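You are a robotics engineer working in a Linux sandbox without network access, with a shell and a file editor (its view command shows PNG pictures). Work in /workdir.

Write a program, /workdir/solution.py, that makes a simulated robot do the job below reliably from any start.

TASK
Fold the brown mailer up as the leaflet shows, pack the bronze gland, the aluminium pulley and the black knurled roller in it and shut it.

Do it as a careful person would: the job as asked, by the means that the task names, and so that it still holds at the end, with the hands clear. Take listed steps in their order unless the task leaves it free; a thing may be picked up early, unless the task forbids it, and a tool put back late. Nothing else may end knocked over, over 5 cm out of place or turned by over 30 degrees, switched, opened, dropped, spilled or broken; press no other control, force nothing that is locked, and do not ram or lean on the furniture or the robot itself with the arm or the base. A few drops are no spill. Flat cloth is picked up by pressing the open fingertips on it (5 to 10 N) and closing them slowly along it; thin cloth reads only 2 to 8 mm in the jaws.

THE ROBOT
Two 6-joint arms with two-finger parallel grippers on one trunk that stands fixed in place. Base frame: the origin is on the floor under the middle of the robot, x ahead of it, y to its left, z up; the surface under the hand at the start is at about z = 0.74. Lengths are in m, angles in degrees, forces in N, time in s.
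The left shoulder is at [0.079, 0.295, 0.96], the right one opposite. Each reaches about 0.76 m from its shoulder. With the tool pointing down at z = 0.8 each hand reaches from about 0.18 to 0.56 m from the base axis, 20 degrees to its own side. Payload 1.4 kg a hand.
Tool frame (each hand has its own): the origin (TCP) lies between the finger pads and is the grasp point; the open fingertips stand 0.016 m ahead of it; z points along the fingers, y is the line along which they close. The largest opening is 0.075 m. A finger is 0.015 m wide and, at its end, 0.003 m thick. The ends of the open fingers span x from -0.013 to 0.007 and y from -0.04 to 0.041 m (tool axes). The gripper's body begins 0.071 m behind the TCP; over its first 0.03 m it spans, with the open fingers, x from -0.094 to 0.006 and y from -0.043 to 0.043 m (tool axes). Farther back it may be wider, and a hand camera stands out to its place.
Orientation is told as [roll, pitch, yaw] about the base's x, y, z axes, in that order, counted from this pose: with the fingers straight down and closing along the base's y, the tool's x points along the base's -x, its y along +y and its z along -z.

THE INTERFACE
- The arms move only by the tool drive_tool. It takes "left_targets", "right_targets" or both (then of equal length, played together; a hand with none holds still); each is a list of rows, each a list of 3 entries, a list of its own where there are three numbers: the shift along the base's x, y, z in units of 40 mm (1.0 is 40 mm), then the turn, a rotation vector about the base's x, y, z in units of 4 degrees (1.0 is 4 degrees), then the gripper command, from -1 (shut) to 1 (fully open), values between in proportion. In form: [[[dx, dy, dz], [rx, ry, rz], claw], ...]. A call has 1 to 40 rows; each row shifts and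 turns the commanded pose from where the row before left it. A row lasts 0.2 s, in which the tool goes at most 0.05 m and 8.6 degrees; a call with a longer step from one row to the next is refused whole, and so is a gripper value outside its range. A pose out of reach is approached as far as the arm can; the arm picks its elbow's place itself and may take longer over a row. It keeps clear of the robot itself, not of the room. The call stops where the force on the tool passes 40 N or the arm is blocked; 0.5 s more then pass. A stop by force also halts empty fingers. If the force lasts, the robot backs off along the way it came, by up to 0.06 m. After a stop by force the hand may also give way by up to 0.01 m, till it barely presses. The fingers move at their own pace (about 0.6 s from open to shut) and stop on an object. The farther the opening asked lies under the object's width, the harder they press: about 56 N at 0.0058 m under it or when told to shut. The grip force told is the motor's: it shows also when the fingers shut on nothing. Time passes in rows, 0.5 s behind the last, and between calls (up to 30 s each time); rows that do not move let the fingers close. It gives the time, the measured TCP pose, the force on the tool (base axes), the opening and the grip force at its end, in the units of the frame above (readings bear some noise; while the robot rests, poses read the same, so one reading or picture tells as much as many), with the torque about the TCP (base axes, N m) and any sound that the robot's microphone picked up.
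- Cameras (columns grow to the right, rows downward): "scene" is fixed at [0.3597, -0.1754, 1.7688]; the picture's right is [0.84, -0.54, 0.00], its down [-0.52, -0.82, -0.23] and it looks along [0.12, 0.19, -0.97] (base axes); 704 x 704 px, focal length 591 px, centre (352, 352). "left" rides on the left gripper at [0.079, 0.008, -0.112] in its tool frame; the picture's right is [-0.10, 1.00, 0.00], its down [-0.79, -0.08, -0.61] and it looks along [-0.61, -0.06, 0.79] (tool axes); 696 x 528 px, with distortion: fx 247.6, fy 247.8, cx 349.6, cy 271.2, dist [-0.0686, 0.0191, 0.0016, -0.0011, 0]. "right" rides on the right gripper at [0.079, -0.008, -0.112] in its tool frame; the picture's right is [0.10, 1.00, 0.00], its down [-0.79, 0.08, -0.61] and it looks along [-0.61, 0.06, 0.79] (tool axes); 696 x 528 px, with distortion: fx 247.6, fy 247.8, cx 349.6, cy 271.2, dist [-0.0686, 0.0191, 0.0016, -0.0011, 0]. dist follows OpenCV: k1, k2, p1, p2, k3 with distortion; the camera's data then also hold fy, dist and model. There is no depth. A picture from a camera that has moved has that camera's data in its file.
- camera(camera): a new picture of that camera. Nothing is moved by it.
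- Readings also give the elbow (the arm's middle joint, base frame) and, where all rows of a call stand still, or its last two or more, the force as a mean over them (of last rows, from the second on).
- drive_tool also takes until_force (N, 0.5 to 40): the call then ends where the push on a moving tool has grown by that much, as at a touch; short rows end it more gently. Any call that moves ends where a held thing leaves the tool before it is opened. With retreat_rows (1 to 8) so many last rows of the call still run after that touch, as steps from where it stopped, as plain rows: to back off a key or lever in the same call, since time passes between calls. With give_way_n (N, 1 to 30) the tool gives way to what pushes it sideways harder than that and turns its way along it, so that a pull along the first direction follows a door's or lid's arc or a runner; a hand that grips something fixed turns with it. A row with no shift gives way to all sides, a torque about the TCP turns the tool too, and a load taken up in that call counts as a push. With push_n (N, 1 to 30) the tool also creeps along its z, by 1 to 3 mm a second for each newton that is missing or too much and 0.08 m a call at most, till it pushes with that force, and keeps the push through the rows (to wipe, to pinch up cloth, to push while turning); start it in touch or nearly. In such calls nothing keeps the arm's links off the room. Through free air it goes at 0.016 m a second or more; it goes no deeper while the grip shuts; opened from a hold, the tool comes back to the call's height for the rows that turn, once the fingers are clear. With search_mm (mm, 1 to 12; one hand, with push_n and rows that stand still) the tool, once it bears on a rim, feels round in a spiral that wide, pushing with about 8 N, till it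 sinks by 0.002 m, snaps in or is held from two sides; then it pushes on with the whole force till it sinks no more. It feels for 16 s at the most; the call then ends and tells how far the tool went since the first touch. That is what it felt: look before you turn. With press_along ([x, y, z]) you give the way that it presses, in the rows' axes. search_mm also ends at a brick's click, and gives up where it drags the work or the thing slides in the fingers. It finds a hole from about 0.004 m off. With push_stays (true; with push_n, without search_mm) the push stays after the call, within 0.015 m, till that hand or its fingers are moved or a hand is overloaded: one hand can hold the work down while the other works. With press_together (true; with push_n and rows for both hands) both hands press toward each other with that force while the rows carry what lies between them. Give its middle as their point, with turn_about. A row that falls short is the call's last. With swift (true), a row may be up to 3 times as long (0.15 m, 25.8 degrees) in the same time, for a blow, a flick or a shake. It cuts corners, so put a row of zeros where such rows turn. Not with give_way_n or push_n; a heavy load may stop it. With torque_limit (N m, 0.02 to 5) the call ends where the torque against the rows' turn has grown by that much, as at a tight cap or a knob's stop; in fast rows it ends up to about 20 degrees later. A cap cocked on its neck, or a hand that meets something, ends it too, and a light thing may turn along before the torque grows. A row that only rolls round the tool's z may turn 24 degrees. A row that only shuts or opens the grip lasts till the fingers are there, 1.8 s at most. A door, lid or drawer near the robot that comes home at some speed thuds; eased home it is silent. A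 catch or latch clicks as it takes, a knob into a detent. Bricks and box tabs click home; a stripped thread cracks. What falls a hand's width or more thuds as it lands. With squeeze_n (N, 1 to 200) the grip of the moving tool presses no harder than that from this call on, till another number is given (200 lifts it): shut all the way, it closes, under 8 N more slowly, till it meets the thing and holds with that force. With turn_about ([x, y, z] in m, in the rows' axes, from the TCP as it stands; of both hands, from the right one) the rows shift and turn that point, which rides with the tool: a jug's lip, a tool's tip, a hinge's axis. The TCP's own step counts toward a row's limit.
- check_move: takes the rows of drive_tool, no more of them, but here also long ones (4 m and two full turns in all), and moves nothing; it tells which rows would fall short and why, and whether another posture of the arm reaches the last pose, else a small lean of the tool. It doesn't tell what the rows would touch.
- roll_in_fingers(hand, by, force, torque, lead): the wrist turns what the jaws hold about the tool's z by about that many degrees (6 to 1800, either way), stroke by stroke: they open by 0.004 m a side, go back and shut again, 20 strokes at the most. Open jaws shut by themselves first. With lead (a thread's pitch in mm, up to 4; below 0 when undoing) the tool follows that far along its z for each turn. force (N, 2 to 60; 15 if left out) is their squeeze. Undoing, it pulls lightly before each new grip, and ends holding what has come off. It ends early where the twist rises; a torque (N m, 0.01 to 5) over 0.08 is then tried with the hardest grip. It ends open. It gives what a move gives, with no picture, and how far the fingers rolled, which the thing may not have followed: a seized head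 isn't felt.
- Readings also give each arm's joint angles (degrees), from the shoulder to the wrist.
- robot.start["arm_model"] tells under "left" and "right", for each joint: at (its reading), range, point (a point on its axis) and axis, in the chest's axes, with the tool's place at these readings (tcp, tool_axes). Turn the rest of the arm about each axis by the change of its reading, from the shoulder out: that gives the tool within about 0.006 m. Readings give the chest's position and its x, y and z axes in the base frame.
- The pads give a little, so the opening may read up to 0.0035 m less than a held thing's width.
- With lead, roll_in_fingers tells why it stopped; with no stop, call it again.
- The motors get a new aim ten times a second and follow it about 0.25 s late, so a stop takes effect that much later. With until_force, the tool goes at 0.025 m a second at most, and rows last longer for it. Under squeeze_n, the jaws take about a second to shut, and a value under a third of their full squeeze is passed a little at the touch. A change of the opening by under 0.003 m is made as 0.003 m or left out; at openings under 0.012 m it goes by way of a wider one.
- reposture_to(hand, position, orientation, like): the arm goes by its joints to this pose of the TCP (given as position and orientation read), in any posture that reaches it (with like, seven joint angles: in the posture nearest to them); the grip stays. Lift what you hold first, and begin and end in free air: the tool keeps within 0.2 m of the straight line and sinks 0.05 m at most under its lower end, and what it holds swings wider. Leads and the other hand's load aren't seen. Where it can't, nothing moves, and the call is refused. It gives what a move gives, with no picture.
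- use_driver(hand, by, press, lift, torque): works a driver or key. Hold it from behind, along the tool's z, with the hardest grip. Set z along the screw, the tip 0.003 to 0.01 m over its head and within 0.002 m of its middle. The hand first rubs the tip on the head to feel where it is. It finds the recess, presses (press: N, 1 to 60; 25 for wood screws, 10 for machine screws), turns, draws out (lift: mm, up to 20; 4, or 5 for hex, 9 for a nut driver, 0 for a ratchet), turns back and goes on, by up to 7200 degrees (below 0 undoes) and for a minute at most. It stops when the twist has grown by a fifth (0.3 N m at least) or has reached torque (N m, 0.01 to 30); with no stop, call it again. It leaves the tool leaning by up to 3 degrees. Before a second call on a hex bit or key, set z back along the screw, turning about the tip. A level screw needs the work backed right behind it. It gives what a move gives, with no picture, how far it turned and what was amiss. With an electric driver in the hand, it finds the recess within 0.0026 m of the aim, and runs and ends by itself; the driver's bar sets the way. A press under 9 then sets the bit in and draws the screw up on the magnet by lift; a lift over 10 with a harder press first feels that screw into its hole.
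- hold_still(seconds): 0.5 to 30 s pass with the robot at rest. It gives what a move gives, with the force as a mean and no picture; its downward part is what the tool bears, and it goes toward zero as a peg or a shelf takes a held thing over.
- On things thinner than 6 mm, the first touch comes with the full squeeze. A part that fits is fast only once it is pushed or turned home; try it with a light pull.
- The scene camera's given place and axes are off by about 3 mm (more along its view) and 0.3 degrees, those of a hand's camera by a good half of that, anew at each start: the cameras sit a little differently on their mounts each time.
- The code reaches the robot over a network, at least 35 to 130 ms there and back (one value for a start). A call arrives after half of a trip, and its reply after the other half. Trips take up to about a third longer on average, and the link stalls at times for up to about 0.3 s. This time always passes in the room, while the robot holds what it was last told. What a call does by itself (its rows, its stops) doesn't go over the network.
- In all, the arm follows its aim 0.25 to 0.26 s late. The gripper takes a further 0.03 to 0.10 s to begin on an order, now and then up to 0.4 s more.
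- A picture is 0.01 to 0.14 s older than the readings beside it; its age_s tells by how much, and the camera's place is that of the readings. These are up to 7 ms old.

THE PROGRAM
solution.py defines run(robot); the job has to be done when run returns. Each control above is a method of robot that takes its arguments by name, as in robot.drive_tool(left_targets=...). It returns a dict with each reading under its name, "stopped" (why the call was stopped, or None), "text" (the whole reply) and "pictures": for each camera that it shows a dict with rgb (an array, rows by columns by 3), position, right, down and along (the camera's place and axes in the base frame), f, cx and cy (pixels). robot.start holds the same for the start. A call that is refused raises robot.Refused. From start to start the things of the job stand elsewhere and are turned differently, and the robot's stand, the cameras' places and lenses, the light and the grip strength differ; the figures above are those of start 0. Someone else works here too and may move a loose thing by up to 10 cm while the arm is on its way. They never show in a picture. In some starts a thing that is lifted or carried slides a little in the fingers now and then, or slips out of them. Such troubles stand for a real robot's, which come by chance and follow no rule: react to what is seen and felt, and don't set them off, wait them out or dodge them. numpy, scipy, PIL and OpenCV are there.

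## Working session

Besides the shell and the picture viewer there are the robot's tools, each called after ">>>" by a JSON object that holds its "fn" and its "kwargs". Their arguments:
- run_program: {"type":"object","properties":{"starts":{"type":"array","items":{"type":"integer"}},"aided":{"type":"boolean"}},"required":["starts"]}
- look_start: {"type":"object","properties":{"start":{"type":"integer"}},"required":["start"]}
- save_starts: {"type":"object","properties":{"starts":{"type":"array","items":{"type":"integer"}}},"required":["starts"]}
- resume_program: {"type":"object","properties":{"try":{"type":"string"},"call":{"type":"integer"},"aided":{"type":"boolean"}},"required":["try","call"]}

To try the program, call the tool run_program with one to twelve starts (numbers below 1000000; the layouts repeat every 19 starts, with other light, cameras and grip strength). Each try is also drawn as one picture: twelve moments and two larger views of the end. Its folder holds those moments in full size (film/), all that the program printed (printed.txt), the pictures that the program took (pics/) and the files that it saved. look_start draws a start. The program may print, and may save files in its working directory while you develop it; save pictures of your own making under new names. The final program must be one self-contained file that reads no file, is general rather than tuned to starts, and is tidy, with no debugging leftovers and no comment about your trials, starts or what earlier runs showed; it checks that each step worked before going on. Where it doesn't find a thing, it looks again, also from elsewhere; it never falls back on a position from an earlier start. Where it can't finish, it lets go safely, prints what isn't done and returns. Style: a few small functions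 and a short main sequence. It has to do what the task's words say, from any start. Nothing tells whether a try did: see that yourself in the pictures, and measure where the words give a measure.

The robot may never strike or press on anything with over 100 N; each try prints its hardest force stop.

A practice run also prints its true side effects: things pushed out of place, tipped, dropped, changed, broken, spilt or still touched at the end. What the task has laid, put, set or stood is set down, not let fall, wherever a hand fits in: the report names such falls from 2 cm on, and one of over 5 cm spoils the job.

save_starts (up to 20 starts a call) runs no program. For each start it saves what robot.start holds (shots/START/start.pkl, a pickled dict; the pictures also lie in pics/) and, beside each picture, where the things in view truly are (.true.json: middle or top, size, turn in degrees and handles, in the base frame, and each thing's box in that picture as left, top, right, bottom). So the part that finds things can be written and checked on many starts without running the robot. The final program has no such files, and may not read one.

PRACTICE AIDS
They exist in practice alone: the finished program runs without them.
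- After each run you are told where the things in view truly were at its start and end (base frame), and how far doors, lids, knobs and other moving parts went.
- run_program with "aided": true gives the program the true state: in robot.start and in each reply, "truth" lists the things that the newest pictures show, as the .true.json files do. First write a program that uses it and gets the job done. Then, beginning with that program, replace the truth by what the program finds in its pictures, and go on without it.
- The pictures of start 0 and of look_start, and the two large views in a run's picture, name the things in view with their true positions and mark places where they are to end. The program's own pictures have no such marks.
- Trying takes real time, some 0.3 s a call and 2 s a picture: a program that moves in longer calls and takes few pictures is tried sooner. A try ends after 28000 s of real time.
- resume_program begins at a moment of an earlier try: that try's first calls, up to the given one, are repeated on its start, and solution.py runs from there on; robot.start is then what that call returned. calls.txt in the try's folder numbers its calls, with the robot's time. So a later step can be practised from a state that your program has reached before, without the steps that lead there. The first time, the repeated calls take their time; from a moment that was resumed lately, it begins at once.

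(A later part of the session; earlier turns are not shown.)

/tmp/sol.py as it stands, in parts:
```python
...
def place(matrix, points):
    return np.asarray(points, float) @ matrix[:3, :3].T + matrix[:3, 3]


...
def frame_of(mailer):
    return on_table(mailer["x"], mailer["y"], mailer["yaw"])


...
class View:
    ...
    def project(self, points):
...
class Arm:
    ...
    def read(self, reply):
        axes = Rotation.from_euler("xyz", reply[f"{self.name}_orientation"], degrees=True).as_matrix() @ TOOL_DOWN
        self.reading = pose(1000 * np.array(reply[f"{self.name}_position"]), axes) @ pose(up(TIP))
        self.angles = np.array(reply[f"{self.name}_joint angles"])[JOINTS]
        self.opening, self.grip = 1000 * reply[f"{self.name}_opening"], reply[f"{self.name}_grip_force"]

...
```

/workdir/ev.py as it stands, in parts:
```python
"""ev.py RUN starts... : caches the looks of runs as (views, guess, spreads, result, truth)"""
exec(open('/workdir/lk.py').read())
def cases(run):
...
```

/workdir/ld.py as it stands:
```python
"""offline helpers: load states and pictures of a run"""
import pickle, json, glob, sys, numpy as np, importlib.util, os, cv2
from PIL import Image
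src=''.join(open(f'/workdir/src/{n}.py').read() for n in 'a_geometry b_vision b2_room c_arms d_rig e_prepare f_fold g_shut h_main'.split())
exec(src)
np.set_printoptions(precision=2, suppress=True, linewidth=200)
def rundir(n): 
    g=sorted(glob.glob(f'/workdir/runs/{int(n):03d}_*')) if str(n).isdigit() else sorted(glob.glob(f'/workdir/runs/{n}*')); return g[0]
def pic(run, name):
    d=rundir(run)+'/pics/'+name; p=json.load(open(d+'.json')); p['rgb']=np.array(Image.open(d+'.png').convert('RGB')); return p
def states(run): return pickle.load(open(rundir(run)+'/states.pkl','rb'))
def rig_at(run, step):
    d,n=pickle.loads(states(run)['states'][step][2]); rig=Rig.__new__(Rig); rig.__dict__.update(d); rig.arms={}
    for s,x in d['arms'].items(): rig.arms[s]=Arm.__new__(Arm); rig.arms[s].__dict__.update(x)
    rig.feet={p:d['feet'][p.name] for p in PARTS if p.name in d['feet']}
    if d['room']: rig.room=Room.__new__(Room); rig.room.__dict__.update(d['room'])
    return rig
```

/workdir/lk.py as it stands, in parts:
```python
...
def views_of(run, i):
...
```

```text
truly, parts that move: brown mailer left front ear turns from 90 (shut) to 0 (open) degrees: -0 at the start, -9 to 165.7 on the way, 89.5 at the end; brown mailer front wall turns from 90 (shut) to 0 (open) degrees: 0 at the start, 0 to 139.3 on the way, 89.3 at the end; brown mailer left inner wall turns from 90 (shut) to 0 (open) degrees: 0 at the start, 0 to 109.9 on the way, 98.6 at the end; brown mailer left outer wall turns from 90 (shut) to 0 (open) degrees: -0 at the start, -0 to 90.8 on the way, 89.7 at the end; brown mailer left wall top turns from 90 (shut) to 0 (open) degrees: 0 at the start, 0 to 98.5 on the way, 80.7 at the end; brown mailer left back ear turns from 90 (shut) to 0 (open) degrees: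 0 at the start, -47.2 to 171.8 on the way, 89.5 at the end; brown mailer right front ear turns from 90 (shut) to 0 (open) degrees: -0 at the start, -9 to 165.3 on the way, 89.6 at the end; brown mailer left lid wing turns from 90 (shut) to 0 (open) degrees: 0 at the start, -6.2 to 172 on the way, 103.7 at the end
ALL DONE
t 848

start 15: the program ran to its end; ended at 922 s after 632 calls; force stops 0; side effects: none; picture: runs/095_start15/film.png
truly, at the start (base frame, m): brown mailer middle [0.548, 0.084, 0.741], turned 131.0 degrees; bronze gland middle [0.366, 0.162, 0.748], turned 56.0 degrees; brown mailer inside top [0.545, 0.082, 0.743], turned 131.0 degrees; aluminium pulley middle [0.528, 0.38, 0.748], turned 117.0 degrees; black knurled roller middle [0.431, -0.221, 0.748], turned 32.0 degrees; brown mailer right inner wall middle [0.416, 0.239, 0.741], turned to 0.0 degrees (shut 90.0, open 0.0); brown mailer right wall top middle [0.439, 0.212, 0.741], turned to 0.0 degrees (shut 90.0, open 0.0); brown mailer right back ear middle [0.406, 0.119, 0.741], turned to 0.0 degrees (shut 90.0, open 0.0); brown mailer right outer wall middle [0.463, 0.184, 0.741], turned to -0.0 degrees (shut 90.0, open 0.0); brown mailer right lid wing middle [0.345, 0.056, 0.741], turned to 0.0 degrees (shut 90.0, open 0.0); brown mailer tuck flap middle [0.356, -0.081, 0.741], turned to -0.0 degrees (shut 90.0, open 0.0); brown mailer right front ear middle [0.536, 0.23, 0.741], turned to -0.0 degrees (shut 90.0, open 0.0); brown mailer lid middle [0.418, -0.028, 0.741], turned to -0.0 degrees (shut 90.0, open 0.0); brown mailer back wall middle [0.482, 0.028, 0.741], turned to -0.0 degrees (shut 90.0, open 0.0); brown mailer left lid wing middle [0.49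, -0.112, 0.741], turned to 0.0 degrees (shut 90.0, open 0.0); brown mailer front wall middle [0.614, 0.141, 0.741], turned to 0.0 degrees (shut 90.0, open 0.0)
truly, at the end (base frame, m): brown mailer left wall top middle [0.405, 0.098, 0.808], turned to 82.1 degrees (shut 90.0, open 0.0); brown mailer right wall top middle [0.406, -0.092, 0.808], turned to 86.6 degrees (shut 90.0, open 0.0); brown mailer left outer wall middle [0.405, 0.102, 0.775], turned to 89.6 degrees (shut 90.0, open 0.0); brown mailer left inner wall middle [0.405, 0.095, 0.776], turned to 97.2 degrees (shut 90.0, open 0.0); brown mailer right outer wall middle [0.406, -0.095, 0.775], turned to 89.6 degrees (shut 90.0, open 0.0); brown mailer right inner wall middle [0.406, -0.088, 0.775], turned to 92.7 degrees (shut 90.0, open 0.0); brown mailer right lid wing middle [0.407, -0.078, 0.781], turned to 103.2 degrees (shut 90.0, open 0.0); brown mailer lid middle [0.406, 0.003, 0.805], turned to 91.4 degrees (shut 90.0, open 0.0); brown mailer front wall middle [0.351, 0.003, 0.774], turned to 89.2 degrees (shut 90.0, open 0.0); brown mailer tuck flap middle [0.354, 0.003, 0.773], turned to 88.2 degrees (shut 90.0, open 0.0); brown mailer back wall middle [0.459, 0.003, 0.775], turned to 91.2 degrees (shut 90.0, open 0.0)
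truly, parts that move: brown mailer right inner wall turns from 90 (shut) to 0 (open) degrees: 0 at the start, 0 to 110.7 on the way, 92.7 at the end; brown mailer right wall top turns from 90 (shut) to 0 (open) degrees: 0 at the start, -0.3 to 98.5 on the way, 86.6 at the end; brown mailer right back ear turns from 90 (shut) to 0 (open) degrees: 0 at the start, -43.8 to 169.2 on the way, 89.5 at the end; brown mailer right outer wall turns from 90 (shut) to 0 (open) degrees: -0 at the start, -0.1 to 90.7 on the way, 89.6 at the end; brown mailer right lid wing turns from 90 (shut) to 0 (open) degrees: 0 at the start, -1.4 to 172 on the way, 103.2 at the end; brown mailer tuck flap turns from 90 (shut) to 0 (open) degrees: -0 at the start, -0 to 131.1 on the way, 88.2 at the end; brown mailer right front ear turns from 90 (shut) to 0 (open) degrees: -0 at the start, -14.5 to 165.2 on the way, 89.5 at the end; brown mailer lid turns from 90 (shut) to 0 (open) degrees: -0 at the start, -1.6 to 91.4 on the way, 91.4 at the end
ALL DONE
t 921

start 16: the program ran to its end; ended at 871 s after 607 calls; force stops 0; side effects: none; picture: runs/095_start16/film.png
truly, at the start (base frame, m): brown mailer middle [0.313, 0.054, 0.741], turned -97.0 degrees; bronze gland middle [0.54, 0.201, 0.748], turned 119.0 degrees; brown mailer inside top [0.317, 0.054, 0.743], turned -97.0 degrees; aluminium pulley middle [0.314, 0.379, 0.748], turned 23.0 degrees; black knurled roller middle [0.449, -0.222, 0.748], turned 167.0 degrees; brown mailer left wall top middle [0.334, 0.221, 0.741], turned to 0.0 degrees (shut 90.0, open 0.0); brown mailer left outer wall middle [0.329, 0.184, 0.741], turned to -0.0 degrees (shut 90.0, open 0.0); brown mailer left inner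 wall middle [0.338, 0.256, 0.741], turned to 0.0 degrees (shut 90.0, open 0.0); brown mailer left back ear middle [0.413, 0.161, 0.741], turned to 0.0 degrees (shut 90.0, open 0.0); brown mailer left front ear middle [0.243, 0.183, 0.741], turned to -0.0 degrees (shut 90.0, open 0.0); brown mailer right outer wall middle [0.297, -0.076, 0.741], turned to -0.0 degrees (shut 90.0, open 0.0); brown mailer right front ear middle [0.213, -0.053, 0.741], turned to -0.0 degrees (shut 90.0, open 0.0); brown mailer right wall top middle [0.292, -0.113, 0.741], turned to 0.0 degrees (shut 90.0, open 0.0); brown mailer front wall middle [0.227, 0.065, 0.741], turned to 0.0 degrees (shut 90.0, open 0.0); brown mailer right inner wall middle [0.288, -0.148, 0.741], turned to 0.0 degrees (shut 90.0, open 0.0); brown mailer right back ear middle [0.383, -0.075, 0.741], turned to 0.0 degrees (shut 90.0, open 0.0)
truly, at the end (base frame, m): brown mailer middle [0.405, -0.001, 0.741], turned -91.0 degrees; brown mailer left wall top middle [0.406, 0.094, 0.808], turned to 80.3 degrees (shut 90.0, open 0.0); brown mailer right wall top middle [0.405, -0.097, 0.808], turned to 90.1 degrees (shut 90.0, open 0.0); brown mailer left outer wall middle [0.406, 0.097, 0.775], turned to 89.7 degrees (shut 90.0, open 0.0); brown mailer left inner wall middle [0.406, 0.09, 0.776], turned to 99.0 degrees (shut 90.0, open 0.0); brown mailer right outer wall middle [0.404, -0.1, 0.775], turned to 89.6 degrees (shut 90.0, open 0.0); brown mailer right inner wall middle [0.405, -0.093, 0.775], turned to 89.2 degrees (shut 90.0, open 0.0); brown mailer right lid wing middle [0.406, -0.083, 0.781], turned to 103.3 degrees (shut 90.0, open 0.0); brown mailer lid middle [0.406, -0.001, 0.805], turned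 to 91.4 degrees (shut 90.0, open 0.0); brown mailer front wall middle [0.351, -0.001, 0.774], turned to 89.2 degrees (shut 90.0, open 0.0); brown mailer tuck flap middle [0.354, -0.001, 0.773], turned to 88.2 degrees (shut 90.0, open 0.0); brown mailer back wall middle [0.459, -0.002, 0.775], turned to 91.1 degrees (shut 90.0, open 0.0); leaflet middle [0.728, 0.095, 0.873], turned -80.0 degrees
truly, parts that move: brown mailer left wall top turns from 90 (shut) to 0 (open) degrees: 0 at the start, 0 to 98.7 on the way, 80.3 at the end; brown mailer left outer wall turns from 90 (shut) to 0 (open) degrees: -0 at the start, -0 to 90.5 on the way, 89.7 at the end; brown mailer left inner wall turns from 90 (shut) to 0 (open) degrees: 0 at the start, 0 to 110.6 on the way, 99 at the end; brown mailer left back ear turns from 90 (shut) to 0 (open) degrees: 0 at the start, -57.2 to 172 on the way, 89.5 at the end; brown mailer left front ear turns from 90 (shut) to 0 (open) degrees: -0 at the start, -7.7 to 164.7 on the way, 89.5 at the end; brown mailer right outer wall turns from 90 (shut) to 0 (open) degrees: -0 at the start, -0 to 90.6 on the way, 89.6 at the end; brown mailer right front ear turns from 90 (shut) to 0 (open) degrees: -0 at the start, -7.7 to 161.9 on the way, 89.5 at the end; brown mailer right wall top turns from 90 (shut) to 0 (open) degrees: 0 at the start, -0.3 to 98.7 on the way, 90.1 at the end
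ALL DONE
t 870

start 17: the program ran to its end; ended at 843 s after 600 calls; force stops 0; side effects: none; picture: runs/095_start17/film.png
truly, at the start (base frame, m): brown mailer middle [0.396, 0.111, 0.741], turned -131.0 degrees; bronze gland middle [0.441, 0.463, 0.748], turned 0.0 degrees; brown mailer inside top [0.399, 0.109, 0.743], turned -131.0 degrees; aluminium pulley middle [0.311, 0.43, 0.748], turned -69.0 degrees; black knurled roller middle [0.507, -0.155, 0.748], turned -138.0 degrees; brown mailer right wall top middle [0.286, -0.016, 0.741], turned to 0.0 degrees (shut 90.0, open 0.0); brown mailer right inner wall middle [0.263, -0.043, 0.741], turned to 0.0 degrees (shut 90.0, open 0.0); brown mailer right outer wall middle [0.31, 0.012, 0.741], turned to -0.0 degrees (shut 90.0, open 0.0); brown mailer right front ear middle [0.254, 0.078, 0.741], turned to -0.0 degrees (shut 90.0, open 0.0); brown mailer right back ear middle [0.383, -0.035, 0.741], turned to 0.0 degrees (shut 90.0, open 0.0); brown mailer left front ear middle [0.409, 0.257, 0.741], turned to -0.0 degrees (shut 90.0, open 0.0); brown mailer front wall middle [0.331, 0.168, 0.741], turned to 0.0 degrees (shut 90.0, open 0.0); brown mailer right lid wing middle [0.454, -0.086, 0.741], turned to 0.0 degrees (shut 90.0, open 0.0); brown mailer back wall middle [0.462, 0.054, 0.741], turned to -0.0 degrees (shut 90.0, open 0.0); brown mailer left outer wall middle [0.482, 0.211, 0.741], turned to -0.0 degrees (shut 90.0, open 0.0); brown mailer left wall top middle [0.506, 0.238, 0.741], turned to 0.0 degrees (shut 90.0, open 0.0)
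truly, at the end (base frame, m): brown mailer middle [0.409, -0.002, 0.741], turned -90.0 degrees; brown mailer left wall top middle [0.408, 0.093, 0.808], turned to 80.4 degrees (shut 90.0, open 0.0); brown mailer right wall top middle [0.409, -0.097, 0.808], turned to 87.8 degrees (shut 90.0, open 0.0); brown mailer left outer wall middle [0.408, 0.097, 0.775], turned to 89.7 degrees (shut 90.0, open 0.0); brown mailer left inner wall middle [0.408, 0.09, 0.776], turned to 98.9 degrees (shut 90.0, open 0.0); brown mailer right outer wall middle [0.409, -0.1, 0.775], turned to 89.6 degrees (shut 90.0, open 0.0); brown mailer right inner wall middle [0.409, -0.093, 0.775], turned to 91.6 degrees (shut 90.0, open 0.0); brown mailer right lid wing middle [0.41, -0.083, 0.781], turned to 103.2 degrees (shut 90.0, open 0.0); brown mailer lid middle [0.409, -0.002, 0.805], turned to 91.4 degrees (shut 90.0, open 0.0); brown mailer front wall middle [0.354, -0.002, 0.774], turned to 89.2 degrees (shut 90.0, open 0.0); brown mailer tuck flap middle [0.357, -0.002, 0.773], turned to 88.2 degrees (shut 90.0, open 0.0); brown mailer back wall middle [0.462, -0.001, 0.775], turned to 91.1 degrees (shut 90.0, open 0.0)
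truly, parts that move: brown mailer right wall top turns from 90 (shut) to 0 (open) degrees: 0 at the start, -0.3 to 98.7 on the way, 87.8 at the end; brown mailer right inner wall turns from 90 (shut) to 0 (open) degrees: 0 at the start, 0 to 111 on the way, 91.6 at the end; brown mailer right outer wall turns from 90 (shut) to 0 (open) degrees: -0 at the start, -0 to 90.6 on the way, 89.6 at the end; brown mailer right front ear turns from 90 (shut) to 0 (open) degrees: -0 at the start, -14.4 to 161.8 on the way, 89.5 at the end; brown mailer right back ear turns from 90 (shut) to 0 (open) degrees: 0 at the start, -75.5 to 170.3 on the way, 89.5 at the end; brown mailer left front ear turns from 90 (shut) to 0 (open) degrees: -0 at the start, -14.4 to 166.7 on the way, 89.5 at the end; brown mailer front wall turns from 90 (shut) to 0 (open) degrees: 0 at the start, 0 to 141.9 on the way, 89.2 at the end; brown mailer right lid wing turns from 90 (shut) to 0 (open) degrees: 0 at the start, -1.5 to 172 on the way, 103.2 at the end
ALL DONE
t 843

start 18: the program ran to its end; ended at 914 s after 628 calls; force stops 0; side effects: none; picture: runs/095_start18/film.png
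truly, at the start (base frame, m): brown mailer middle [0.282, 0.126, 0.741], turned -102.0 degrees; bronze gland middle [0.497, 0.301, 0.748], turned -161.0 degrees; brown mailer inside top [0.286, 0.125, 0.743], turned -102.0 degrees; aluminium pulley middle [0.447, 0.465, 0.748], turned -178.0 degrees; black knurled roller middle [0.455, -0.144, 0.748], turned -60.0 degrees; brown mailer right outer wall middle [0.254, -0.002, 0.741], turned to -0.0 degrees (shut 90.0, open 0.0); brown mailer right wall top middle [0.246, -0.038, 0.741], turned to 0.0 degrees (shut 90.0, open 0.0); brown mailer left wall top middle [0.318, 0.29, 0.741], turned to 0.0 degrees (shut 90.0, open 0.0); brown mailer left inner wall middle [0.326, 0.325, 0.741], turned to 0.0 degrees (shut 90.0, open 0.0); brown mailer left outer wall middle [0.31, 0.255, 0.741], turned to -0.0 degrees (shut 90.0, open 0.0); brown mailer right back ear middle [0.34, -0.008, 0.741], turned to 0.0 degrees (shut 90.0, open 0.0); brown mailer right inner wall middle [0.238, -0.073, 0.741], turned to 0.0 degrees (shut 90.0, open 0.0); brown mailer left front ear middle [0.224, 0.261, 0.741], turned to -0.0 degrees (shut 90.0, open 0.0); brown mailer right front ear middle [0.173, 0.029, 0.741], turned to -0.0 degrees (shut 90.0, open 0.0); brown mailer left back ear middle [0.391, 0.224, 0.741], turned to 0.0 degrees (shut 90.0, open 0.0); brown mailer back wall middle [0.367, 0.108, 0.741], turned to -0.0 degrees (shut 90.0, open 0.0)
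truly, at the end (base frame, m): brown mailer middle [0.409, -0.002, 0.741], turned -90.0 degrees; brown mailer left wall top middle [0.408, 0.094, 0.808], turned to 80.5 degrees (shut 90.0, open 0.0); brown mailer right wall top middle [0.409, -0.097, 0.808], turned to 88.0 degrees (shut 90.0, open 0.0); brown mailer left outer wall middle [0.408, 0.097, 0.775], turned to 89.7 degrees (shut 90.0, open 0.0); brown mailer left inner wall middle [0.408, 0.09, 0.776], turned to 98.8 degrees (shut 90.0, open 0.0); brown mailer right outer wall middle [0.409, -0.1, 0.775], turned to 89.6 degrees (shut 90.0, open 0.0); brown mailer right inner wall middle [0.409, -0.093, 0.775], turned to 91.4 degrees (shut 90.0, open 0.0); brown mailer right lid wing middle [0.41, -0.083, 0.781], turned to 103.3 degrees (shut 90.0, open 0.0); brown mailer lid middle [0.409, -0.002, 0.805], turned to 91.4 degrees (shut 90.0, open 0.0); brown mailer front wall middle [0.354, -0.002, 0.774], turned to 89.2 degrees (shut 90.0, open 0.0); brown mailer tuck flap middle [0.357, -0.002, 0.773], turned to 88.2 degrees (shut 90.0, open 0.0); brown mailer back wall middle [0.462, -0.002, 0.775], turned to 91.2 degrees (shut 90.0, open 0.0)
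truly, parts that move: brown mailer right outer wall turns from 90 (shut) to 0 (open) degrees: -0 at the start, -0 to 90.6 on the way, 89.6 at the end; brown mailer right wall top turns from 90 (shut) to 0 (open) degrees: 0 at the start, -0.3 to 98.7 on the way, 88 at the end; brown mailer left wall top turns from 90 (shut) to 0 (open) degrees: 0 at the start, 0 to 98.9 on the way, 80.5 at the end; brown mailer left inner wall turns from 90 (shut) to 0 (open) degrees: 0 at the start, 0 to 111.1 on the way, 98.8 at the end; brown mailer left outer wall turns from 90 (shut) to 0 (open) degrees: -0 at the start, -0.3 to 90.5 on the way, 89.7 at the end; brown mailer right back ear turns from 90 (shut) to 0 (open) degrees: 0 at the start, -34.5 to 165.5 on the way, 89.5 at the end; brown mailer right inner wall turns from 90 (shut) to 0 (open) degrees: 0 at the start, 0 to 111.1 on the way, 91.4 at the end; brown mailer left front ear turns from 90 (shut) to 0 (open) degrees: -0 at the start, -7.2 to 169 on the way, 89.5 at the end
ALL DONE
t 914

start 4: the program ran to its end; ended at 881 s after 633 calls; force stops 0; side effects: none; picture: runs/095_start4/film.png
truly, at the start (base frame, m): brown mailer middle [0.5, -0.004, 0.741], turned 35.0 degrees; bronze gland middle [0.38, 0.416, 0.748], turned 142.0 degrees; brown mailer inside top [0.497, 0.0, 0.743], turned 35.0 degrees; aluminium pulley middle [0.486, 0.318, 0.748], turned -1.0 degrees; black knurled roller middle [0.382, -0.178, 0.748], turned -124.0 degrees; brown mailer tuck flap middle [0.355, 0.205, 0.741], turned to -0.0 degrees (shut 90.0, open 0.0); brown mailer lid middle [0.401, 0.138, 0.741], turned to -0.0 degrees (shut 90.0, open 0.0); brown mailer left back ear middle [0.353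, -0.001, 0.741], turned to 0.0 degrees (shut 90.0, open 0.0); brown mailer left inner wall middle [0.332, -0.12, 0.741], turned to 0.0 degrees (shut 90.0, open 0.0); brown mailer left wall top middle [0.362, -0.099, 0.741], turned to 0.0 degrees (shut 90.0, open 0.0); brown mailer left lid wing middle [0.31, 0.075, 0.741], turned to 0.0 degrees (shut 90.0, open 0.0); brown mailer left outer wall middle [0.391, -0.079, 0.741], turned to -0.0 degrees (shut 90.0, open 0.0); brown mailer right lid wing middle [0.493, 0.201, 0.741], turned to 0.0 degrees (shut 90.0, open 0.0); brown mailer back wall middle [0.45, 0.068, 0.741], turned to -0.0 degrees (shut 90.0, open 0.0); brown mailer left front ear middle [0.451, -0.142, 0.741], turned to -0.0 degrees (shut 90.0, open 0.0); brown mailer right back ear middle [0.549, 0.134, 0.741], turned to 0.0 degrees (shut 90.0, open 0.0)
truly, at the end (base frame, m): brown mailer left wall top middle [0.397, 0.098, 0.808], turned to 81.0 degrees (shut 90.0, open 0.0); brown mailer right wall top middle [0.403, -0.093, 0.808], turned to 89.4 degrees (shut 90.0, open 0.0); brown mailer left outer wall middle [0.397, 0.101, 0.775], turned to 89.6 degrees (shut 90.0, open 0.0); brown mailer left inner wall middle [0.397, 0.094, 0.776], turned to 98.3 degrees (shut 90.0, open 0.0); brown mailer left lid wing middle [0.398, 0.083, 0.783], turned to 104.8 degrees (shut 90.0, open 0.0); brown mailer right outer wall middle [0.403, -0.096, 0.775], turned to 89.6 degrees (shut 90.0, open 0.0); brown mailer right inner wall middle [0.403, -0.089, 0.775], turned to 89.9 degrees (shut 90.0, open 0.0); brown mailer right lid wing middle [0.403, -0.079, 0.783], turned to 103.2 degrees (shut 90.0, open 0.0); brown mailer lid middle [0.4, 0.002, 0.806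], turned to 90.2 degrees (shut 90.0, open 0.0); brown mailer tuck flap middle [0.348, 0.001, 0.776], turned to 89.4 degrees (shut 90.0, open 0.0); brown mailer front wall middle [0.345, 0.001, 0.774], turned to 89.3 degrees (shut 90.0, open 0.0); brown mailer back wall middle [0.453, 0.004, 0.775], turned to 91.1 degrees (shut 90.0, open 0.0)
truly, parts that move: brown mailer tuck flap turns from 90 (shut) to 0 (open) degrees: -0 at the start, -0 to 133 on the way, 89.4 at the end; brown mailer lid turns from 90 (shut) to 0 (open) degrees: -0 at the start, -2.1 to 90.4 on the way, 90.2 at the end; brown mailer left back ear turns from 90 (shut) to 0 (open) degrees: 0 at the start, -49.5 to 170.1 on the way, 89.5 at the end; brown mailer left inner wall turns from 90 (shut) to 0 (open) degrees: 0 at the start, 0 to 110.7 on the way, 98.3 at the end; brown mailer left wall top turns from 90 (shut) to 0 (open) degrees: 0 at the start, -0.4 to 98.8 on the way, 81 at the end; brown mailer left lid wing turns from 90 (shut) to 0 (open) degrees: 0 at the start, -6.2 to 172 on the way, 104.8 at the end; brown mailer left outer wall turns from 90 (shut) to 0 (open) degrees: -0 at the start, -0 to 90.6 on the way, 89.6 at the end; brown mailer right lid wing turns from 90 (shut) to 0 (open) degrees: 0 at the start, -1.4 to 172 on the way, 103.2 at the end
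ALL DONE
t 881

start 5: the program ran to its end; ended at 895 s after 610 calls; force stops 0; side effects: none; picture: runs/095_start5/film.png
truly, at the start (base frame, m): brown mailer middle [0.394, 0.085, 0.741], turned -47.0 degrees; bronze gland middle [0.487, 0.342, 0.748], turned -77.0 degrees; brown mailer inside top [0.397, 0.087, 0.743], turned -47.0 degrees; aluminium pulley middle [0.339, 0.38, 0.748], turned 89.0 degrees; black knurled roller middle [0.581, -0.125, 0.748], turned 164.0 degrees; brown mailer front wall middle [0.331, 0.025, 0.741], turned to 0.0 degrees (shut 90.0, open 0.0); brown mailer left back ear middle [0.375, 0.23, 0.741], turned to 0.0 degrees (shut 90.0, open 0.0); brown mailer left lid wing middle [0.443, 0.284, 0.741], turned to 0.0 degrees (shut 90.0, open 0.0); brown mailer left inner wall middle [0.254, 0.233, 0.741], turned to 0.0 degrees (shut 90.0, open 0.0); brown mailer right front ear middle [0.413, -0.061, 0.741], turned to -0.0 degrees (shut 90.0, open 0.0); brown mailer left wall top middle [0.279, 0.207, 0.741], turned to 0.0 degrees (shut 90.0, open 0.0); brown mailer left outer wall middle [0.304, 0.18, 0.741], turned to -0.0 degrees (shut 90.0, open 0.0); brown mailer left front ear middle [0.25, 0.112, 0.741], turned to -0.0 degrees (shut 90.0, open 0.0); brown mailer right outer wall middle [0.484, -0.011, 0.741], turned to -0.0 degrees (shut 90.0, open 0.0); brown mailer lid middle [0.52, 0.203, 0.741], turned to -0.0 degrees (shut 90.0, open 0.0); brown mailer back wall middle [0.458, 0.144, 0.741], turned to -0.0 degrees (shut 90.0, open 0.0)
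truly, at the end (base frame, m): brown mailer left wall top middle [0.407, 0.1, 0.808], turned to 81.7 degrees (shut 90.0, open 0.0); brown mailer right wall top middle [0.408, -0.091, 0.808], turned to 89.3 degrees (shut 90.0, open 0.0); brown mailer left outer wall middle [0.407, 0.103, 0.775], turned to 89.6 degrees (shut 90.0, open 0.0); brown mailer right outer wall middle [0.408, -0.094, 0.775], turned to 89.6 degrees (shut 90.0, open 0.0); brown mailer left inner wall middle [0.407, 0.096, 0.776], turned to 97.6 degrees (shut 90.0, open 0.0); brown mailer right inner wall middle [0.408, -0.087, 0.775], turned to 90.0 degrees (shut 90.0, open 0.0); brown mailer left lid wing middle [0.408, 0.086, 0.782], turned to 103.6 degrees (shut 90.0, open 0.0); brown mailer right lid wing middle [0.409, -0.077, 0.782], turned to 103.2 degrees (shut 90.0, open 0.0); brown mailer lid middle [0.408, 0.005, 0.806], turned to 90.8 degrees (shut 90.0, open 0.0); brown mailer tuck flap middle [0.356, 0.004, 0.775], turned to 88.9 degrees (shut 90.0, open 0.0); brown mailer front wall middle [0.353, 0.004, 0.774], turned to 89.3 degrees (shut 90.0, open 0.0); brown mailer back wall middle [0.461, 0.005, 0.775], turned to 91.1 degrees (shut 90.0, open 0.0); leaflet middle [0.749, 0.081, 0.873], turned -88.0 degrees
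truly, parts that move: brown mailer front wall turns from 90 (shut) to 0 (open) degrees: 0 at the start, 0 to 139.6 on the way, 89.3 at the end; brown mailer left back ear turns from 90 (shut) to 0 (open) degrees: 0 at the start, -71.4 to 170.4 on the way, 89.5 at the end; brown mailer left lid wing turns from 90 (shut) to 0 (open) degrees: 0 at the start, -6.7 to 172 on the way, 103.6 at the end; brown mailer left inner wall turns from 90 (shut) to 0 (open) degrees: 0 at the start, -0.3 to 111 on the way, 97.6 at the end; brown mailer right front ear turns from 90 (shut) to 0 (open) degrees: -0 at the start, -9.6 to 165.8 on the way, 89.5 at the end; brown mailer left wall top turns from 90 (shut) to 0 (open) degrees: 0 at the start, -0.2 to 98.8 on the way, 81.7 at the end; brown mailer left outer wall turns from 90 (shut) to 0 (open) degrees: -0 at the start, -0 to 90.5 on the way, 89.6 at the end; brown mailer left front ear turns from 90 (shut) to 0 (open) degrees: -0 at the start, -9.6 to 163.2 on the way, 89.5 at the end
ALL DONE
t 895

start 8: the program ran to its end; ended at 939 s after 651 calls; force stops 0; side effects: none; picture: runs/095_start8/film.png
truly, at the start (base frame, m): brown mailer middle [0.358, -0.08, 0.741], turned -30.0 degrees; bronze gland middle [0.319, 0.351, 0.748], turned -176.0 degrees; brown mailer inside top [0.36, -0.076, 0.743], turned -30.0 degrees; aluminium pulley middle [0.505, 0.363, 0.748], turned -73.0 degrees; black knurled roller middle [0.428, -0.306, 0.748], turned 133.0 degrees; brown mailer left lid wing middle [0.348, 0.125, 0.741], turned to 0.0 degrees (shut 90.0, open 0.0); brown mailer left outer wall middle [0.244, -0.014, 0.741], turned to -0.0 degrees (shut 90.0, open 0.0); brown mailer left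 back ear middle [0.298, 0.054, 0.741], turned to 0.0 degrees (shut 90.0, open 0.0); brown mailer left front ear middle [0.212, -0.094, 0.741], turned to -0.0 degrees (shut 90.0, open 0.0); brown mailer left wall top middle [0.213, 0.004, 0.741], turned to -0.0 degrees (shut 90.0, open 0.0); brown mailer left inner wall middle [0.182, 0.022, 0.741], turned to -0.0 degrees (shut 90.0, open 0.0); brown mailer front wall middle [0.315, -0.155, 0.741], turned to 0.0 degrees (shut 90.0, open 0.0); brown mailer back wall middle [0.402, -0.004, 0.741], turned to -0.0 degrees (shut 90.0, open 0.0); brown mailer lid middle [0.444, 0.07, 0.741], turned to -0.0 degrees (shut 90.0, open 0.0); brown mailer tuck flap middle [0.485, 0.141, 0.741], turned to -0.0 degrees (shut 90.0, open 0.0); brown mailer right front ear middle [0.418, -0.213, 0.741], turned to -0.0 degrees (shut 90.0, open 0.0)
truly, at the end (base frame, m): brown mailer middle [0.401, 0.005, 0.741], turned -89.0 degrees; brown mailer left wall top middle [0.399, 0.1, 0.808], turned to 80.2 degrees (shut 90.0, open 0.0); brown mailer right wall top middle [0.402, -0.091, 0.808], turned to 89.7 degrees (shut 90.0, open 0.0); brown mailer left outer wall middle [0.399, 0.103, 0.775], turned to 89.7 degrees (shut 90.0, open 0.0); brown mailer left inner wall middle [0.399, 0.096, 0.776], turned to 99.1 degrees (shut 90.0, open 0.0); brown mailer right outer wall middle [0.402, -0.094, 0.775], turned to 89.6 degrees (shut 90.0, open 0.0); brown mailer right inner wall middle [0.402, -0.087, 0.775], turned to 89.7 degrees (shut 90.0, open 0.0); brown mailer right lid wing middle [0.404, -0.077, 0.781], turned to 103.3 degrees (shut 90.0, open 0.0); brown mailer lid middle [0.401, 0.005, 0.805], turned to 91.4 degrees (shut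 90.0, open 0.0); brown mailer front wall middle [0.346, 0.004, 0.774], turned to 89.2 degrees (shut 90.0, open 0.0); brown mailer tuck flap middle [0.349, 0.004, 0.773], turned to 88.2 degrees (shut 90.0, open 0.0); brown mailer back wall middle [0.454, 0.006, 0.775], turned to 91.1 degrees (shut 90.0, open 0.0); leaflet middle [0.774, 0.066, 0.873], turned -78.0 degrees
truly, parts that move: brown mailer left lid wing turns from 90 (shut) to 0 (open) degrees: 0 at the start, -6 to 172 on the way, 103.2 at the end; brown mailer left outer wall turns from 90 (shut) to 0 (open) degrees: -0 at the start, -0 to 90.8 on the way, 89.7 at the end; brown mailer left back ear turns from 90 (shut) to 0 (open) degrees: 0 at the start, -48.5 to 170.1 on the way, 89.6 at the end; brown mailer left front ear turns from 90 (shut) to 0 (open) degrees: -0 at the start, -13.1 to 163.4 on the way, 89.5 at the end; brown mailer left wall top turns from 90 (shut) to 0 (open) degrees: -0 at the start, -0.2 to 98.7 on the way, 80.2 at the end; brown mailer left inner wall turns from 90 (shut) to 0 (open) degrees: -0 at the start, -0.2 to 110.3 on the way, 99.1 at the end; brown mailer front wall turns from 90 (shut) to 0 (open) degrees: 0 at the start, 0 to 141.3 on the way, 89.2 at the end; brown mailer back wall turns from 90 (shut) to 0 (open) degrees: -0 at the start, -0 to 153.5 on the way, 91.1 at the end
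ALL DONE
t 938
```

```bash
cd /workdir; cat lg.sh; for s in 11 13 14 15 16 17 18 4 5 8; do echo "== $s: $(grep -c -E 'FAILED|STOP' runs/095_start$s/log.txt) $(grep -c 'pinch_up' runs/095_start$s/log.txt)"; grep -E 'STOP|FAILED|short by' runs/095_start$s/log.txt | cut -c1-220; done; ls runs/095_start4 runs/095_start4/film
```

```text
#!/bin/bash
# lg.sh RUN START FROM [TO] [mv]
f=$(ls -d /workdir/runs/$(printf %03d $1)_start$2)/log.txt
awk -v a=$3 -v b=${4:-99} '/=====/{s=$4} s>=a && s<=b' $f | { if [ -z "$5" ]; then grep -v "  mv\|CAL"; else grep -v CAL; fi; } | sed 's/<noted//; s/fly_together<//; s/  */ /g' | cut -c1-${W:-190}
== 11: 2 13
[107 t147]   STOP ('left_position', [0.366, 0.2471, 0.7583]) ('left_ft_force', [-1.3, 0.2, 1.1]) ('left_opening', 0.0) ('left_joint angles', [6.2, 25.8, 0.0, 128.5, 21.1, 68.7, -83.0]) ('right_position', [0.4606, -0.0868
[107 t147] FAILED stopped in row 14 (left hand): the force on the tool passed its limit at 40 N (the readings are from after the stop); the commanded pose is now the measured one 
== 13: 1 13
[402 t554]   STOP ('left_position', [0.3441, 0.0438, 0.7975]) ('left_ft_force', [-0.4, 0.3, 1.0]) ('left_opening', 0.0026) ('left_joint angles', [34.9, 24.9, 0.0, 121.9, 10.2, 63.0, -45.7]) ('right_position', [0.43, -0.0
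== 14: 1 13
[377 t527]   STOP ('left_position', [0.3364, 0.05, 0.7977]) ('left_ft_force', [0.4, 1.5, 0.3]) ('left_opening', 0.0024) ('left_joint angles', [34.2, 22.5, 0.0, 126.7, 7.2, 60.3, -54.2]) ('right_position', [0.4173, -0.074
== 15: 0 18
== 16: 3 13
[50 t63]   STOP ('left_position', [0.3934, 0.4348, 0.781]) ('left_ft_force', [1.0, 0.9, 0.3]) ('left_opening', 0.0) ('left_joint angles', [-23.4, 26.1, 0.0, 121.7, 11.9, 86.8, -1.1]) ('right_position', [0.375, -0.2453, 0
[375 t539]   STOP ('left_position', [0.3411, 0.0439, 0.7991]) ('left_ft_force', [-1.0, 2.3, 3.1]) ('left_opening', 0.0026) ('left_joint angles', [33.5, 24.9, 0.0, 122.3, 10.9, 58.3, -50.9]) ('right_position', [0.4214, -0
[421 t604]   STOP ('left_position', [0.4257, 0.0784, 0.7812]) ('left_ft_force', [0.8, -0.3, 0.2]) ('left_opening', 0.0194) ('left_joint angles', [38.0, 30.5, 0.0, 125.9, -15.5, 114.8, 28.5]) ('right_position', [0.4186, -
== 17: 1 13
[58 t71]   !! : row 3 (row 3: the arm can't take that pose from this posture; short by 0.031 m and 0.0 degrees) 
[59 t72]   !! : row 2 (row 2: the arm can't take that pose from this posture; short by 0.014 m and 0.0 degrees) 
[373 t520]   STOP ('left_position', [0.3431, 0.0494, 0.7936]) ('left_ft_force', [0.2, 0.4, 0.5]) ('left_opening', 0.0026) ('left_joint angles', [33.9, 25.6, 0.0, 121.7, 11.6, 61.5, -49.0]) ('right_position', [0.4226, -0.
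== 18: 2 13
[368 t540]   STOP ('left_position', [0.3405, 0.036, 0.8058]) ('left_ft_force', [-0.2, 0.3, 0.0]) ('left_opening', 0.0027) ('left_joint angles', [36.2, 21.7, 0.0, 126.4, 4.1, 62.9, -46.8]) ('right_position', [0.4176, -0.0
[499 t724]   STOP ('left_position', [0.3647, 0.2485, 0.9151]) ('left_ft_force', [-0.2, 0.3, -0.6]) ('left_opening', 0.0) ('left_joint angles', [-5.2, 3.9, 0.0, 119.4, 39.5, 60.7, -3.9]) ('right_position', [0.3804, -0.127
== 4: 2 13
[69 t81]   STOP ('left_position', [0.2502, 0.4361, 0.9517]) ('left_ft_force', [-0.1, 0.5, 0.3]) ('left_opening', 0.0747) ('left_joint angles', [-35.2, -1.8, 0.0, 112.3, 65.8, 90.0, -2.5]) ('right_position', [0.3887, -0.3
[438 t602]   STOP ('left_position', [0.4095, 0.0712, 0.7916]) ('left_ft_force', [0.4, -0.4, -1.4]) ('left_opening', 0.0215) ('left_joint angles', [42.0, 27.8, 0.0, 130.2, -19.0, 120.3, 31.8]) ('right_position', [0.4131, 
== 5: 1 13
[418 t612]   STOP ('left_position', [0.4282, 0.0944, 0.7711]) ('left_ft_force', [0.2, -0.6, 0.6]) ('left_opening', 0.021) ('left_joint angles', [36.2, 31.8, 0.0, 126.1, -15.5, 115.2, 29.0]) ('right_position', [0.4181, -0
== 8: 2 13
[68 t85]   STOP ('left_position', [0.4742, 0.4353, 0.782]) ('left_ft_force', [1.5, 0.9, 0.4]) ('left_opening', 0.0) ('left_joint angles', [-18.6, 44.1, 0.0, 89.0, 33.6, 88.1, -1.9]) ('right_position', [0.3684, -0.2414, 0
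[522 t747]   STOP ('left_position', [0.3693, 0.2412, 0.9196]) ('left_ft_force', [-0.3, -0.8, 0.6]) ('left_opening', 0.0) ('left_joint angles', [-5.1, 8.4, 0.0, 114.1, 44.7, 56.9, -7.1]) ('right_position', [0.3759, -0.196
runs/095_start4:
calls.txt
film
film.png
log.txt
pics
printed.txt
solution.py
states.pkl

runs/095_start4/film:
00_0s.png
01_72s.png
02_148s.png
03_282s.png
04_382s.png
05_480s.png
06_556s.png
07_643s.png
08_687s.png
09_762s.png
10_835s.png
11_881s.png
```

View /workdir/runs/095_start4/film.png

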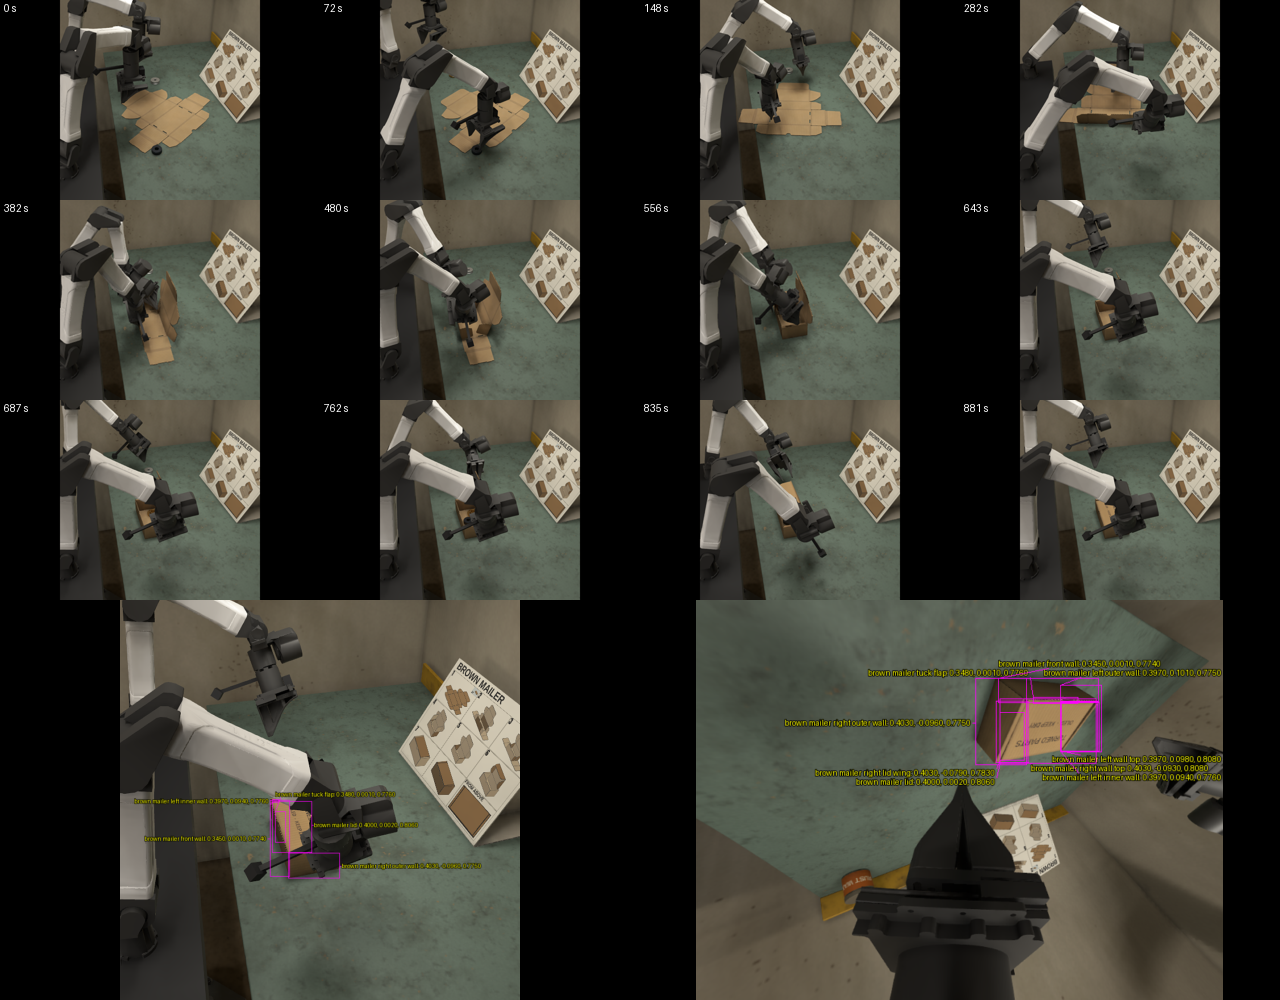

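```bash
cd /workdir && ls runs/095_start4/pics | tail -30 | tr '\n' ' '; echo; cat lk.py | head -40; for s in 4 14 5; do echo == $s; W=170 ./lg.sh 95 $s 15 17 | grep -v "jaws"; done
```

```text
627_scene.json 627_scene.png 628_left.json 628_left.png 629_right.json 629_right.png 637_scene.json 637_scene.png 638_left.json 638_left.png 639_right.json 639_right.png 646_scene.json 646_scene.png 647_left.json 647_left.png 648_right.json 648_right.png 658_scene.json 658_scene.png 659_left.json 659_left.png 660_right.json 660_right.png 666_scene.json 666_scene.png 667_left.json 667_left.png 668_right.json 668_right.png 
"""offline re-look helpers: L = looks(run); views_of(run, i); show(views, mailer)"""
exec(open('/workdir/ld.py').read())
def looks(run): return states(run)['looks']
def views_of(run, i):
    st=states(run); L=st['looks'][i]; d=rundir(run)
    k=max(k for k,(n,t,_) in st['states'].items() if n<=L['n']); rig=rig_at(run,k)
    for s,x in pickle.loads(L['arms']).items(): rig.arms[s].__dict__.update(x)
    F=sorted((int(os.path.basename(f).split('_')[0]),os.path.basename(f)[:-4]) for f in glob.glob(d+'/pics/*.png') if '/000_' not in f)
    C=[int(l.split()[0]) for l in open(d+'/calls.txt') if 'camera' in l]; F=[(c,n) for c,(j,n) in zip(C[::-1],F[::-1])][::-1]
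    out=[]
    for side in (None,)+tuple(L['args'][1].get('sides',SIDES)):
        cam=SIDES.get(side,'scene'); c=[n for j,n in F if n.endswith(cam) and j<=L['n']]
        p=pic(run,c[-1])
        class R:
            def camera(s,camera): return {'pictures':{camera:p}}
        rig.robot=R(); rig.swaying=False; v=rig.view(side); v.rgb=p['rgb']; v.name=c[-1]; out.append(v)
    return rig,L,out
OFF={}
def show(views,mailer,scale=3,size=200,truth=None):
    ims=[]
    for v in views:
        c=v.project(place(frame_of(mailer),[(0,0,40)]))[0]; sz=size if v.lens is not None and np.any(v.lens) else size*0.8
        e=visible_edges(v,mailer); s=520/sz
        M=np.array([[s,0,260-s*c[0]],[0,s,260-s*c[1]]]); im=cv2.warpAffine(v.rgb,M,(520,520),flags=cv2.INTER_CUBIC)
        for p,o in zip(e.pixel,e.outer): cv2.circle(im,tuple(int(x) for x in M@np.r_[p,1]),1,(0,255,0) if o else (0,255,255),-1)
        cv2.putText(im,v.name,(3,15),0,0.5,(255,255,0)); ims.append(im)
    Image.fromarray(np.hstack(ims)).save('/workdir/v/a.png')
== 4
[465 t643] ===== 15 pack the bronze gland 
[469 t647] PARTS see_again<pick_up bronz [379. 424.] e[-1. 8.] alumi [468. 442.] e[-4. 10.] 
[496 t683] LOOK put_in<pack [401.2 5.8 -88.5] [ 1.2 4.8 -0.5] sh0.89 F=88 B=89 Fl=17 lw=-6 rt=80(90) ri=99(90) 
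[496 t683] ===== 16 pack the aluminium pulley 
[500 t687] PARTS see_again<pick_up alumi [473. 440.] e[1. 8.] 
[525 t722] LOOK put_in<pack [401.5 6. -88.5] [ 1.5 5. -0.5] sh0.90 F=88 B=89 Fl=18 lw=-6 rt=80(90) ri=99(90) 
[525 t722] ===== 17 pack the black knurled roller 
[529 t726] PARTS see_again<pick_up black [ 390. -440.] e[-3. 4.] 
[549 t751] LOOK put_in<pack [401.6 6.4 -88.5] [ 1.6 5.4 -0.5] sh0.89 F=89 B=89 Fl=18 lw=-6 rt=80(90) ri=99(90) 
== 14
[435 t607] ===== 15 pack the bronze gland 
[439 t612] PARTS see_again<pick_up bronz [394. 441.] e[-2. 1.] alumi [476. 439.] e[ 0. -3.] 
[464 t647] LOOK put_in<pack [407.1 5.9 -89.8] [ 1.1 -3.1 0.2] sh0.91 F=88 B=90 Fl=18 lw=-6 rt=80(90) ri=99(90) 
[464 t647] ===== 16 pack the aluminium pulley 
[468 t651] PARTS see_again<pick_up alumi [475. 444.] e[-1. 2.] 
[497 t689] LOOK put_in<pack [407.6 5.5 -89.6] [ 1.6 -3.5 0.4] sh0.91 F=88 B=90 Fl=19 lw=-6 rt=80(90) ri=99(90) 
[497 t689] ===== 17 pack the black knurled roller 
[501 t693] PARTS see_again<pick_up black [ 387. -441.] e[-2. -5.] 
[520 t718] LOOK put_in<pack [407.9 5.5 -89.6] [ 1.9 -3.5 0.4] sh0.91 F=88 B=90 Fl=19 lw=-6 rt=80(90) ri=99(90) 
== 5
[444 t648] ===== 15 pack the bronze gland 
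[448 t652] PARTS see_again<pick_up bronz [387. 442.] e[-5. 1.] alumi [477. 435.] e[-2. -4.] 
[473 t688] LOOK put_in<pack [405.3 -0. -89.7] [-1.7 -4. 0.3] sh0.91 F=88 B=91 Fl=18 lw=-8 rt=80(89) ri=99(90) rw=-3(-1) 
[473 t688] ===== 16 pack the aluminium pulley 
[477 t693] PARTS see_again<pick_up alumi [476. 440.] e[-3. 1.] 
[504 t730] LOOK put_in<pack [405.4 0. -89.7] [-1.6 -4. 0.3] sh0.91 F=88 B=91 Fl=18 lw=-8(-7) rt=80(89) ri=99(90) rw=-3(-1) 
[504 t730] ===== 17 pack the black knurled roller 
[508 t735] PARTS see_again<pick_up black [ 385. -436.] e[-5. -6.] 
[527 t760] LOOK put_in<pack [405.5 -0.2 -89.7] [-1.5 -4.2 0.3] sh0.91 F=89 B=91 Fl=18 lw=-8(-7) rt=80(89) ri=99(90) rw=-3(-1) 
```

```bash
cd /workdir && cat > inbox.py <<'E'
"""inbox.py RUN: the parts in the box after packing, one tile a start (scene + left camera)"""
import sys
exec(open('/workdir/lk.py').read())
run=int(sys.argv[1]); tiles=[]
for d in sorted(glob.glob(f'/workdir/runs/{run:03d}_start*'), key=lambda d:int(d.split('start')[-1])):
    s=int(d.split('start')[-1]); r=(run,s)
    try:
        st=states(r); n=st['states'][18][0]
    except Exception as e: print(s,e); continue
    i=max(i for i,L in enumerate(st['looks']) if L['n']<=n)
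    rig,L,views=views_of(r,i); m=L['mailer']
    v=views[0]; c=v.project(place(frame_of(m),[(0,0,20)]))[0]; sc=2.2
    M=np.array([[sc,0,160-sc*c[0]],[0,sc,160-sc*c[1]]]); im=cv2.warpAffine(v.rgb,M,(320,320),flags=cv2.INTER_CUBIC)
    cv2.putText(im,str(s),(3,15),0,0.5,(255,255,0)); tiles.append(im)
while len(tiles)%4: tiles.append(tiles[0]*0)
Image.fromarray(np.vstack([np.hstack(tiles[i:i+4]) for i in range(0,len(tiles),4)])).save('/workdir/v/a.png')
E
cat ld.py; python3 inbox.py 95
```

```text
"""offline helpers: load states and pictures of a run"""
import pickle, json, glob, sys, numpy as np, importlib.util, os, cv2
from PIL import Image
src=''.join(open(f'/workdir/src/{n}.py').read() for n in 'a_geometry b_vision b2_room c_arms d_rig e_prepare f_fold g_shut h_main'.split())
exec(src)
np.set_printoptions(precision=2, suppress=True, linewidth=200)
def rundir(n): 
    g=sorted(glob.glob(f'/workdir/runs/{int(n):03d}_*')) if str(n).isdigit() else sorted(glob.glob(f'/workdir/runs/{n}*')); return g[0]
def pic(run, name):
    d=rundir(run)+'/pics/'+name; p=json.load(open(d+'.json')); p['rgb']=np.array(Image.open(d+'.png').convert('RGB')); return p
def states(run): return pickle.load(open(rundir(run)+'/states.pkl','rb'))
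def rig_at(run, step):
    d,n=pickle.loads(states(run)['states'][step][2]); rig=Rig.__new__(Rig); rig.__dict__.update(d); rig.arms={}
    for s,x in d['arms'].items(): rig.arms[s]=Arm.__new__(Arm); rig.arms[s].__dict__.update(x)
    rig.feet={p:d['feet'][p.name] for p in PARTS if p.name in d['feet']}
    if d['room']: rig.room=Room.__new__(Room); rig.room.__dict__.update(d['room'])
    return rig
4 list index out of range
5 list index out of range
8 list index out of range
11 list index out of range
13 list index out of range
14 list index out of range
15 list index out of range
16 list index out of range
17 list index out of range
18 list index out of rangeTraceback (most recent call last):
  File "/workdir/inbox.py", line 16, in <module>
    Image.fromarray(np.vstack([np.hstack(tiles[i:i+4]) for i in range(0,len(tiles),4)])).save('/workdir/v/a.png')
                    ~~~~~~~~~^^^^^^^^^^^^^^^^^^^^^^^^^^^^^^^^^^^^^^^^^^^^^^^^^^^^^^^^^^
    return _nx.concatenate(arrs, 0, dtype=dtype, casting=casting)
           ~~~~~~~~~~~~~~~^^^^^^^^^^^^^^^^^^^^^^^^^^^^^^^^^^^^^^^
ValueError: need at least one array to concatenate
```

```bash
cd /workdir && sed -i "s/r=(run,s)/r=f'{run:03d}_start{s}'/" inbox.py && sed -i "s|glob.glob(f'/workdir/runs/{n}\*')); return g\[0\]|glob.glob(f'/workdir/runs/{n}') or glob.glob(f'/workdir/runs/{n}*')); return g[0]|" ld.py && python3 inbox.py 95
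```

```text
(no output)
```

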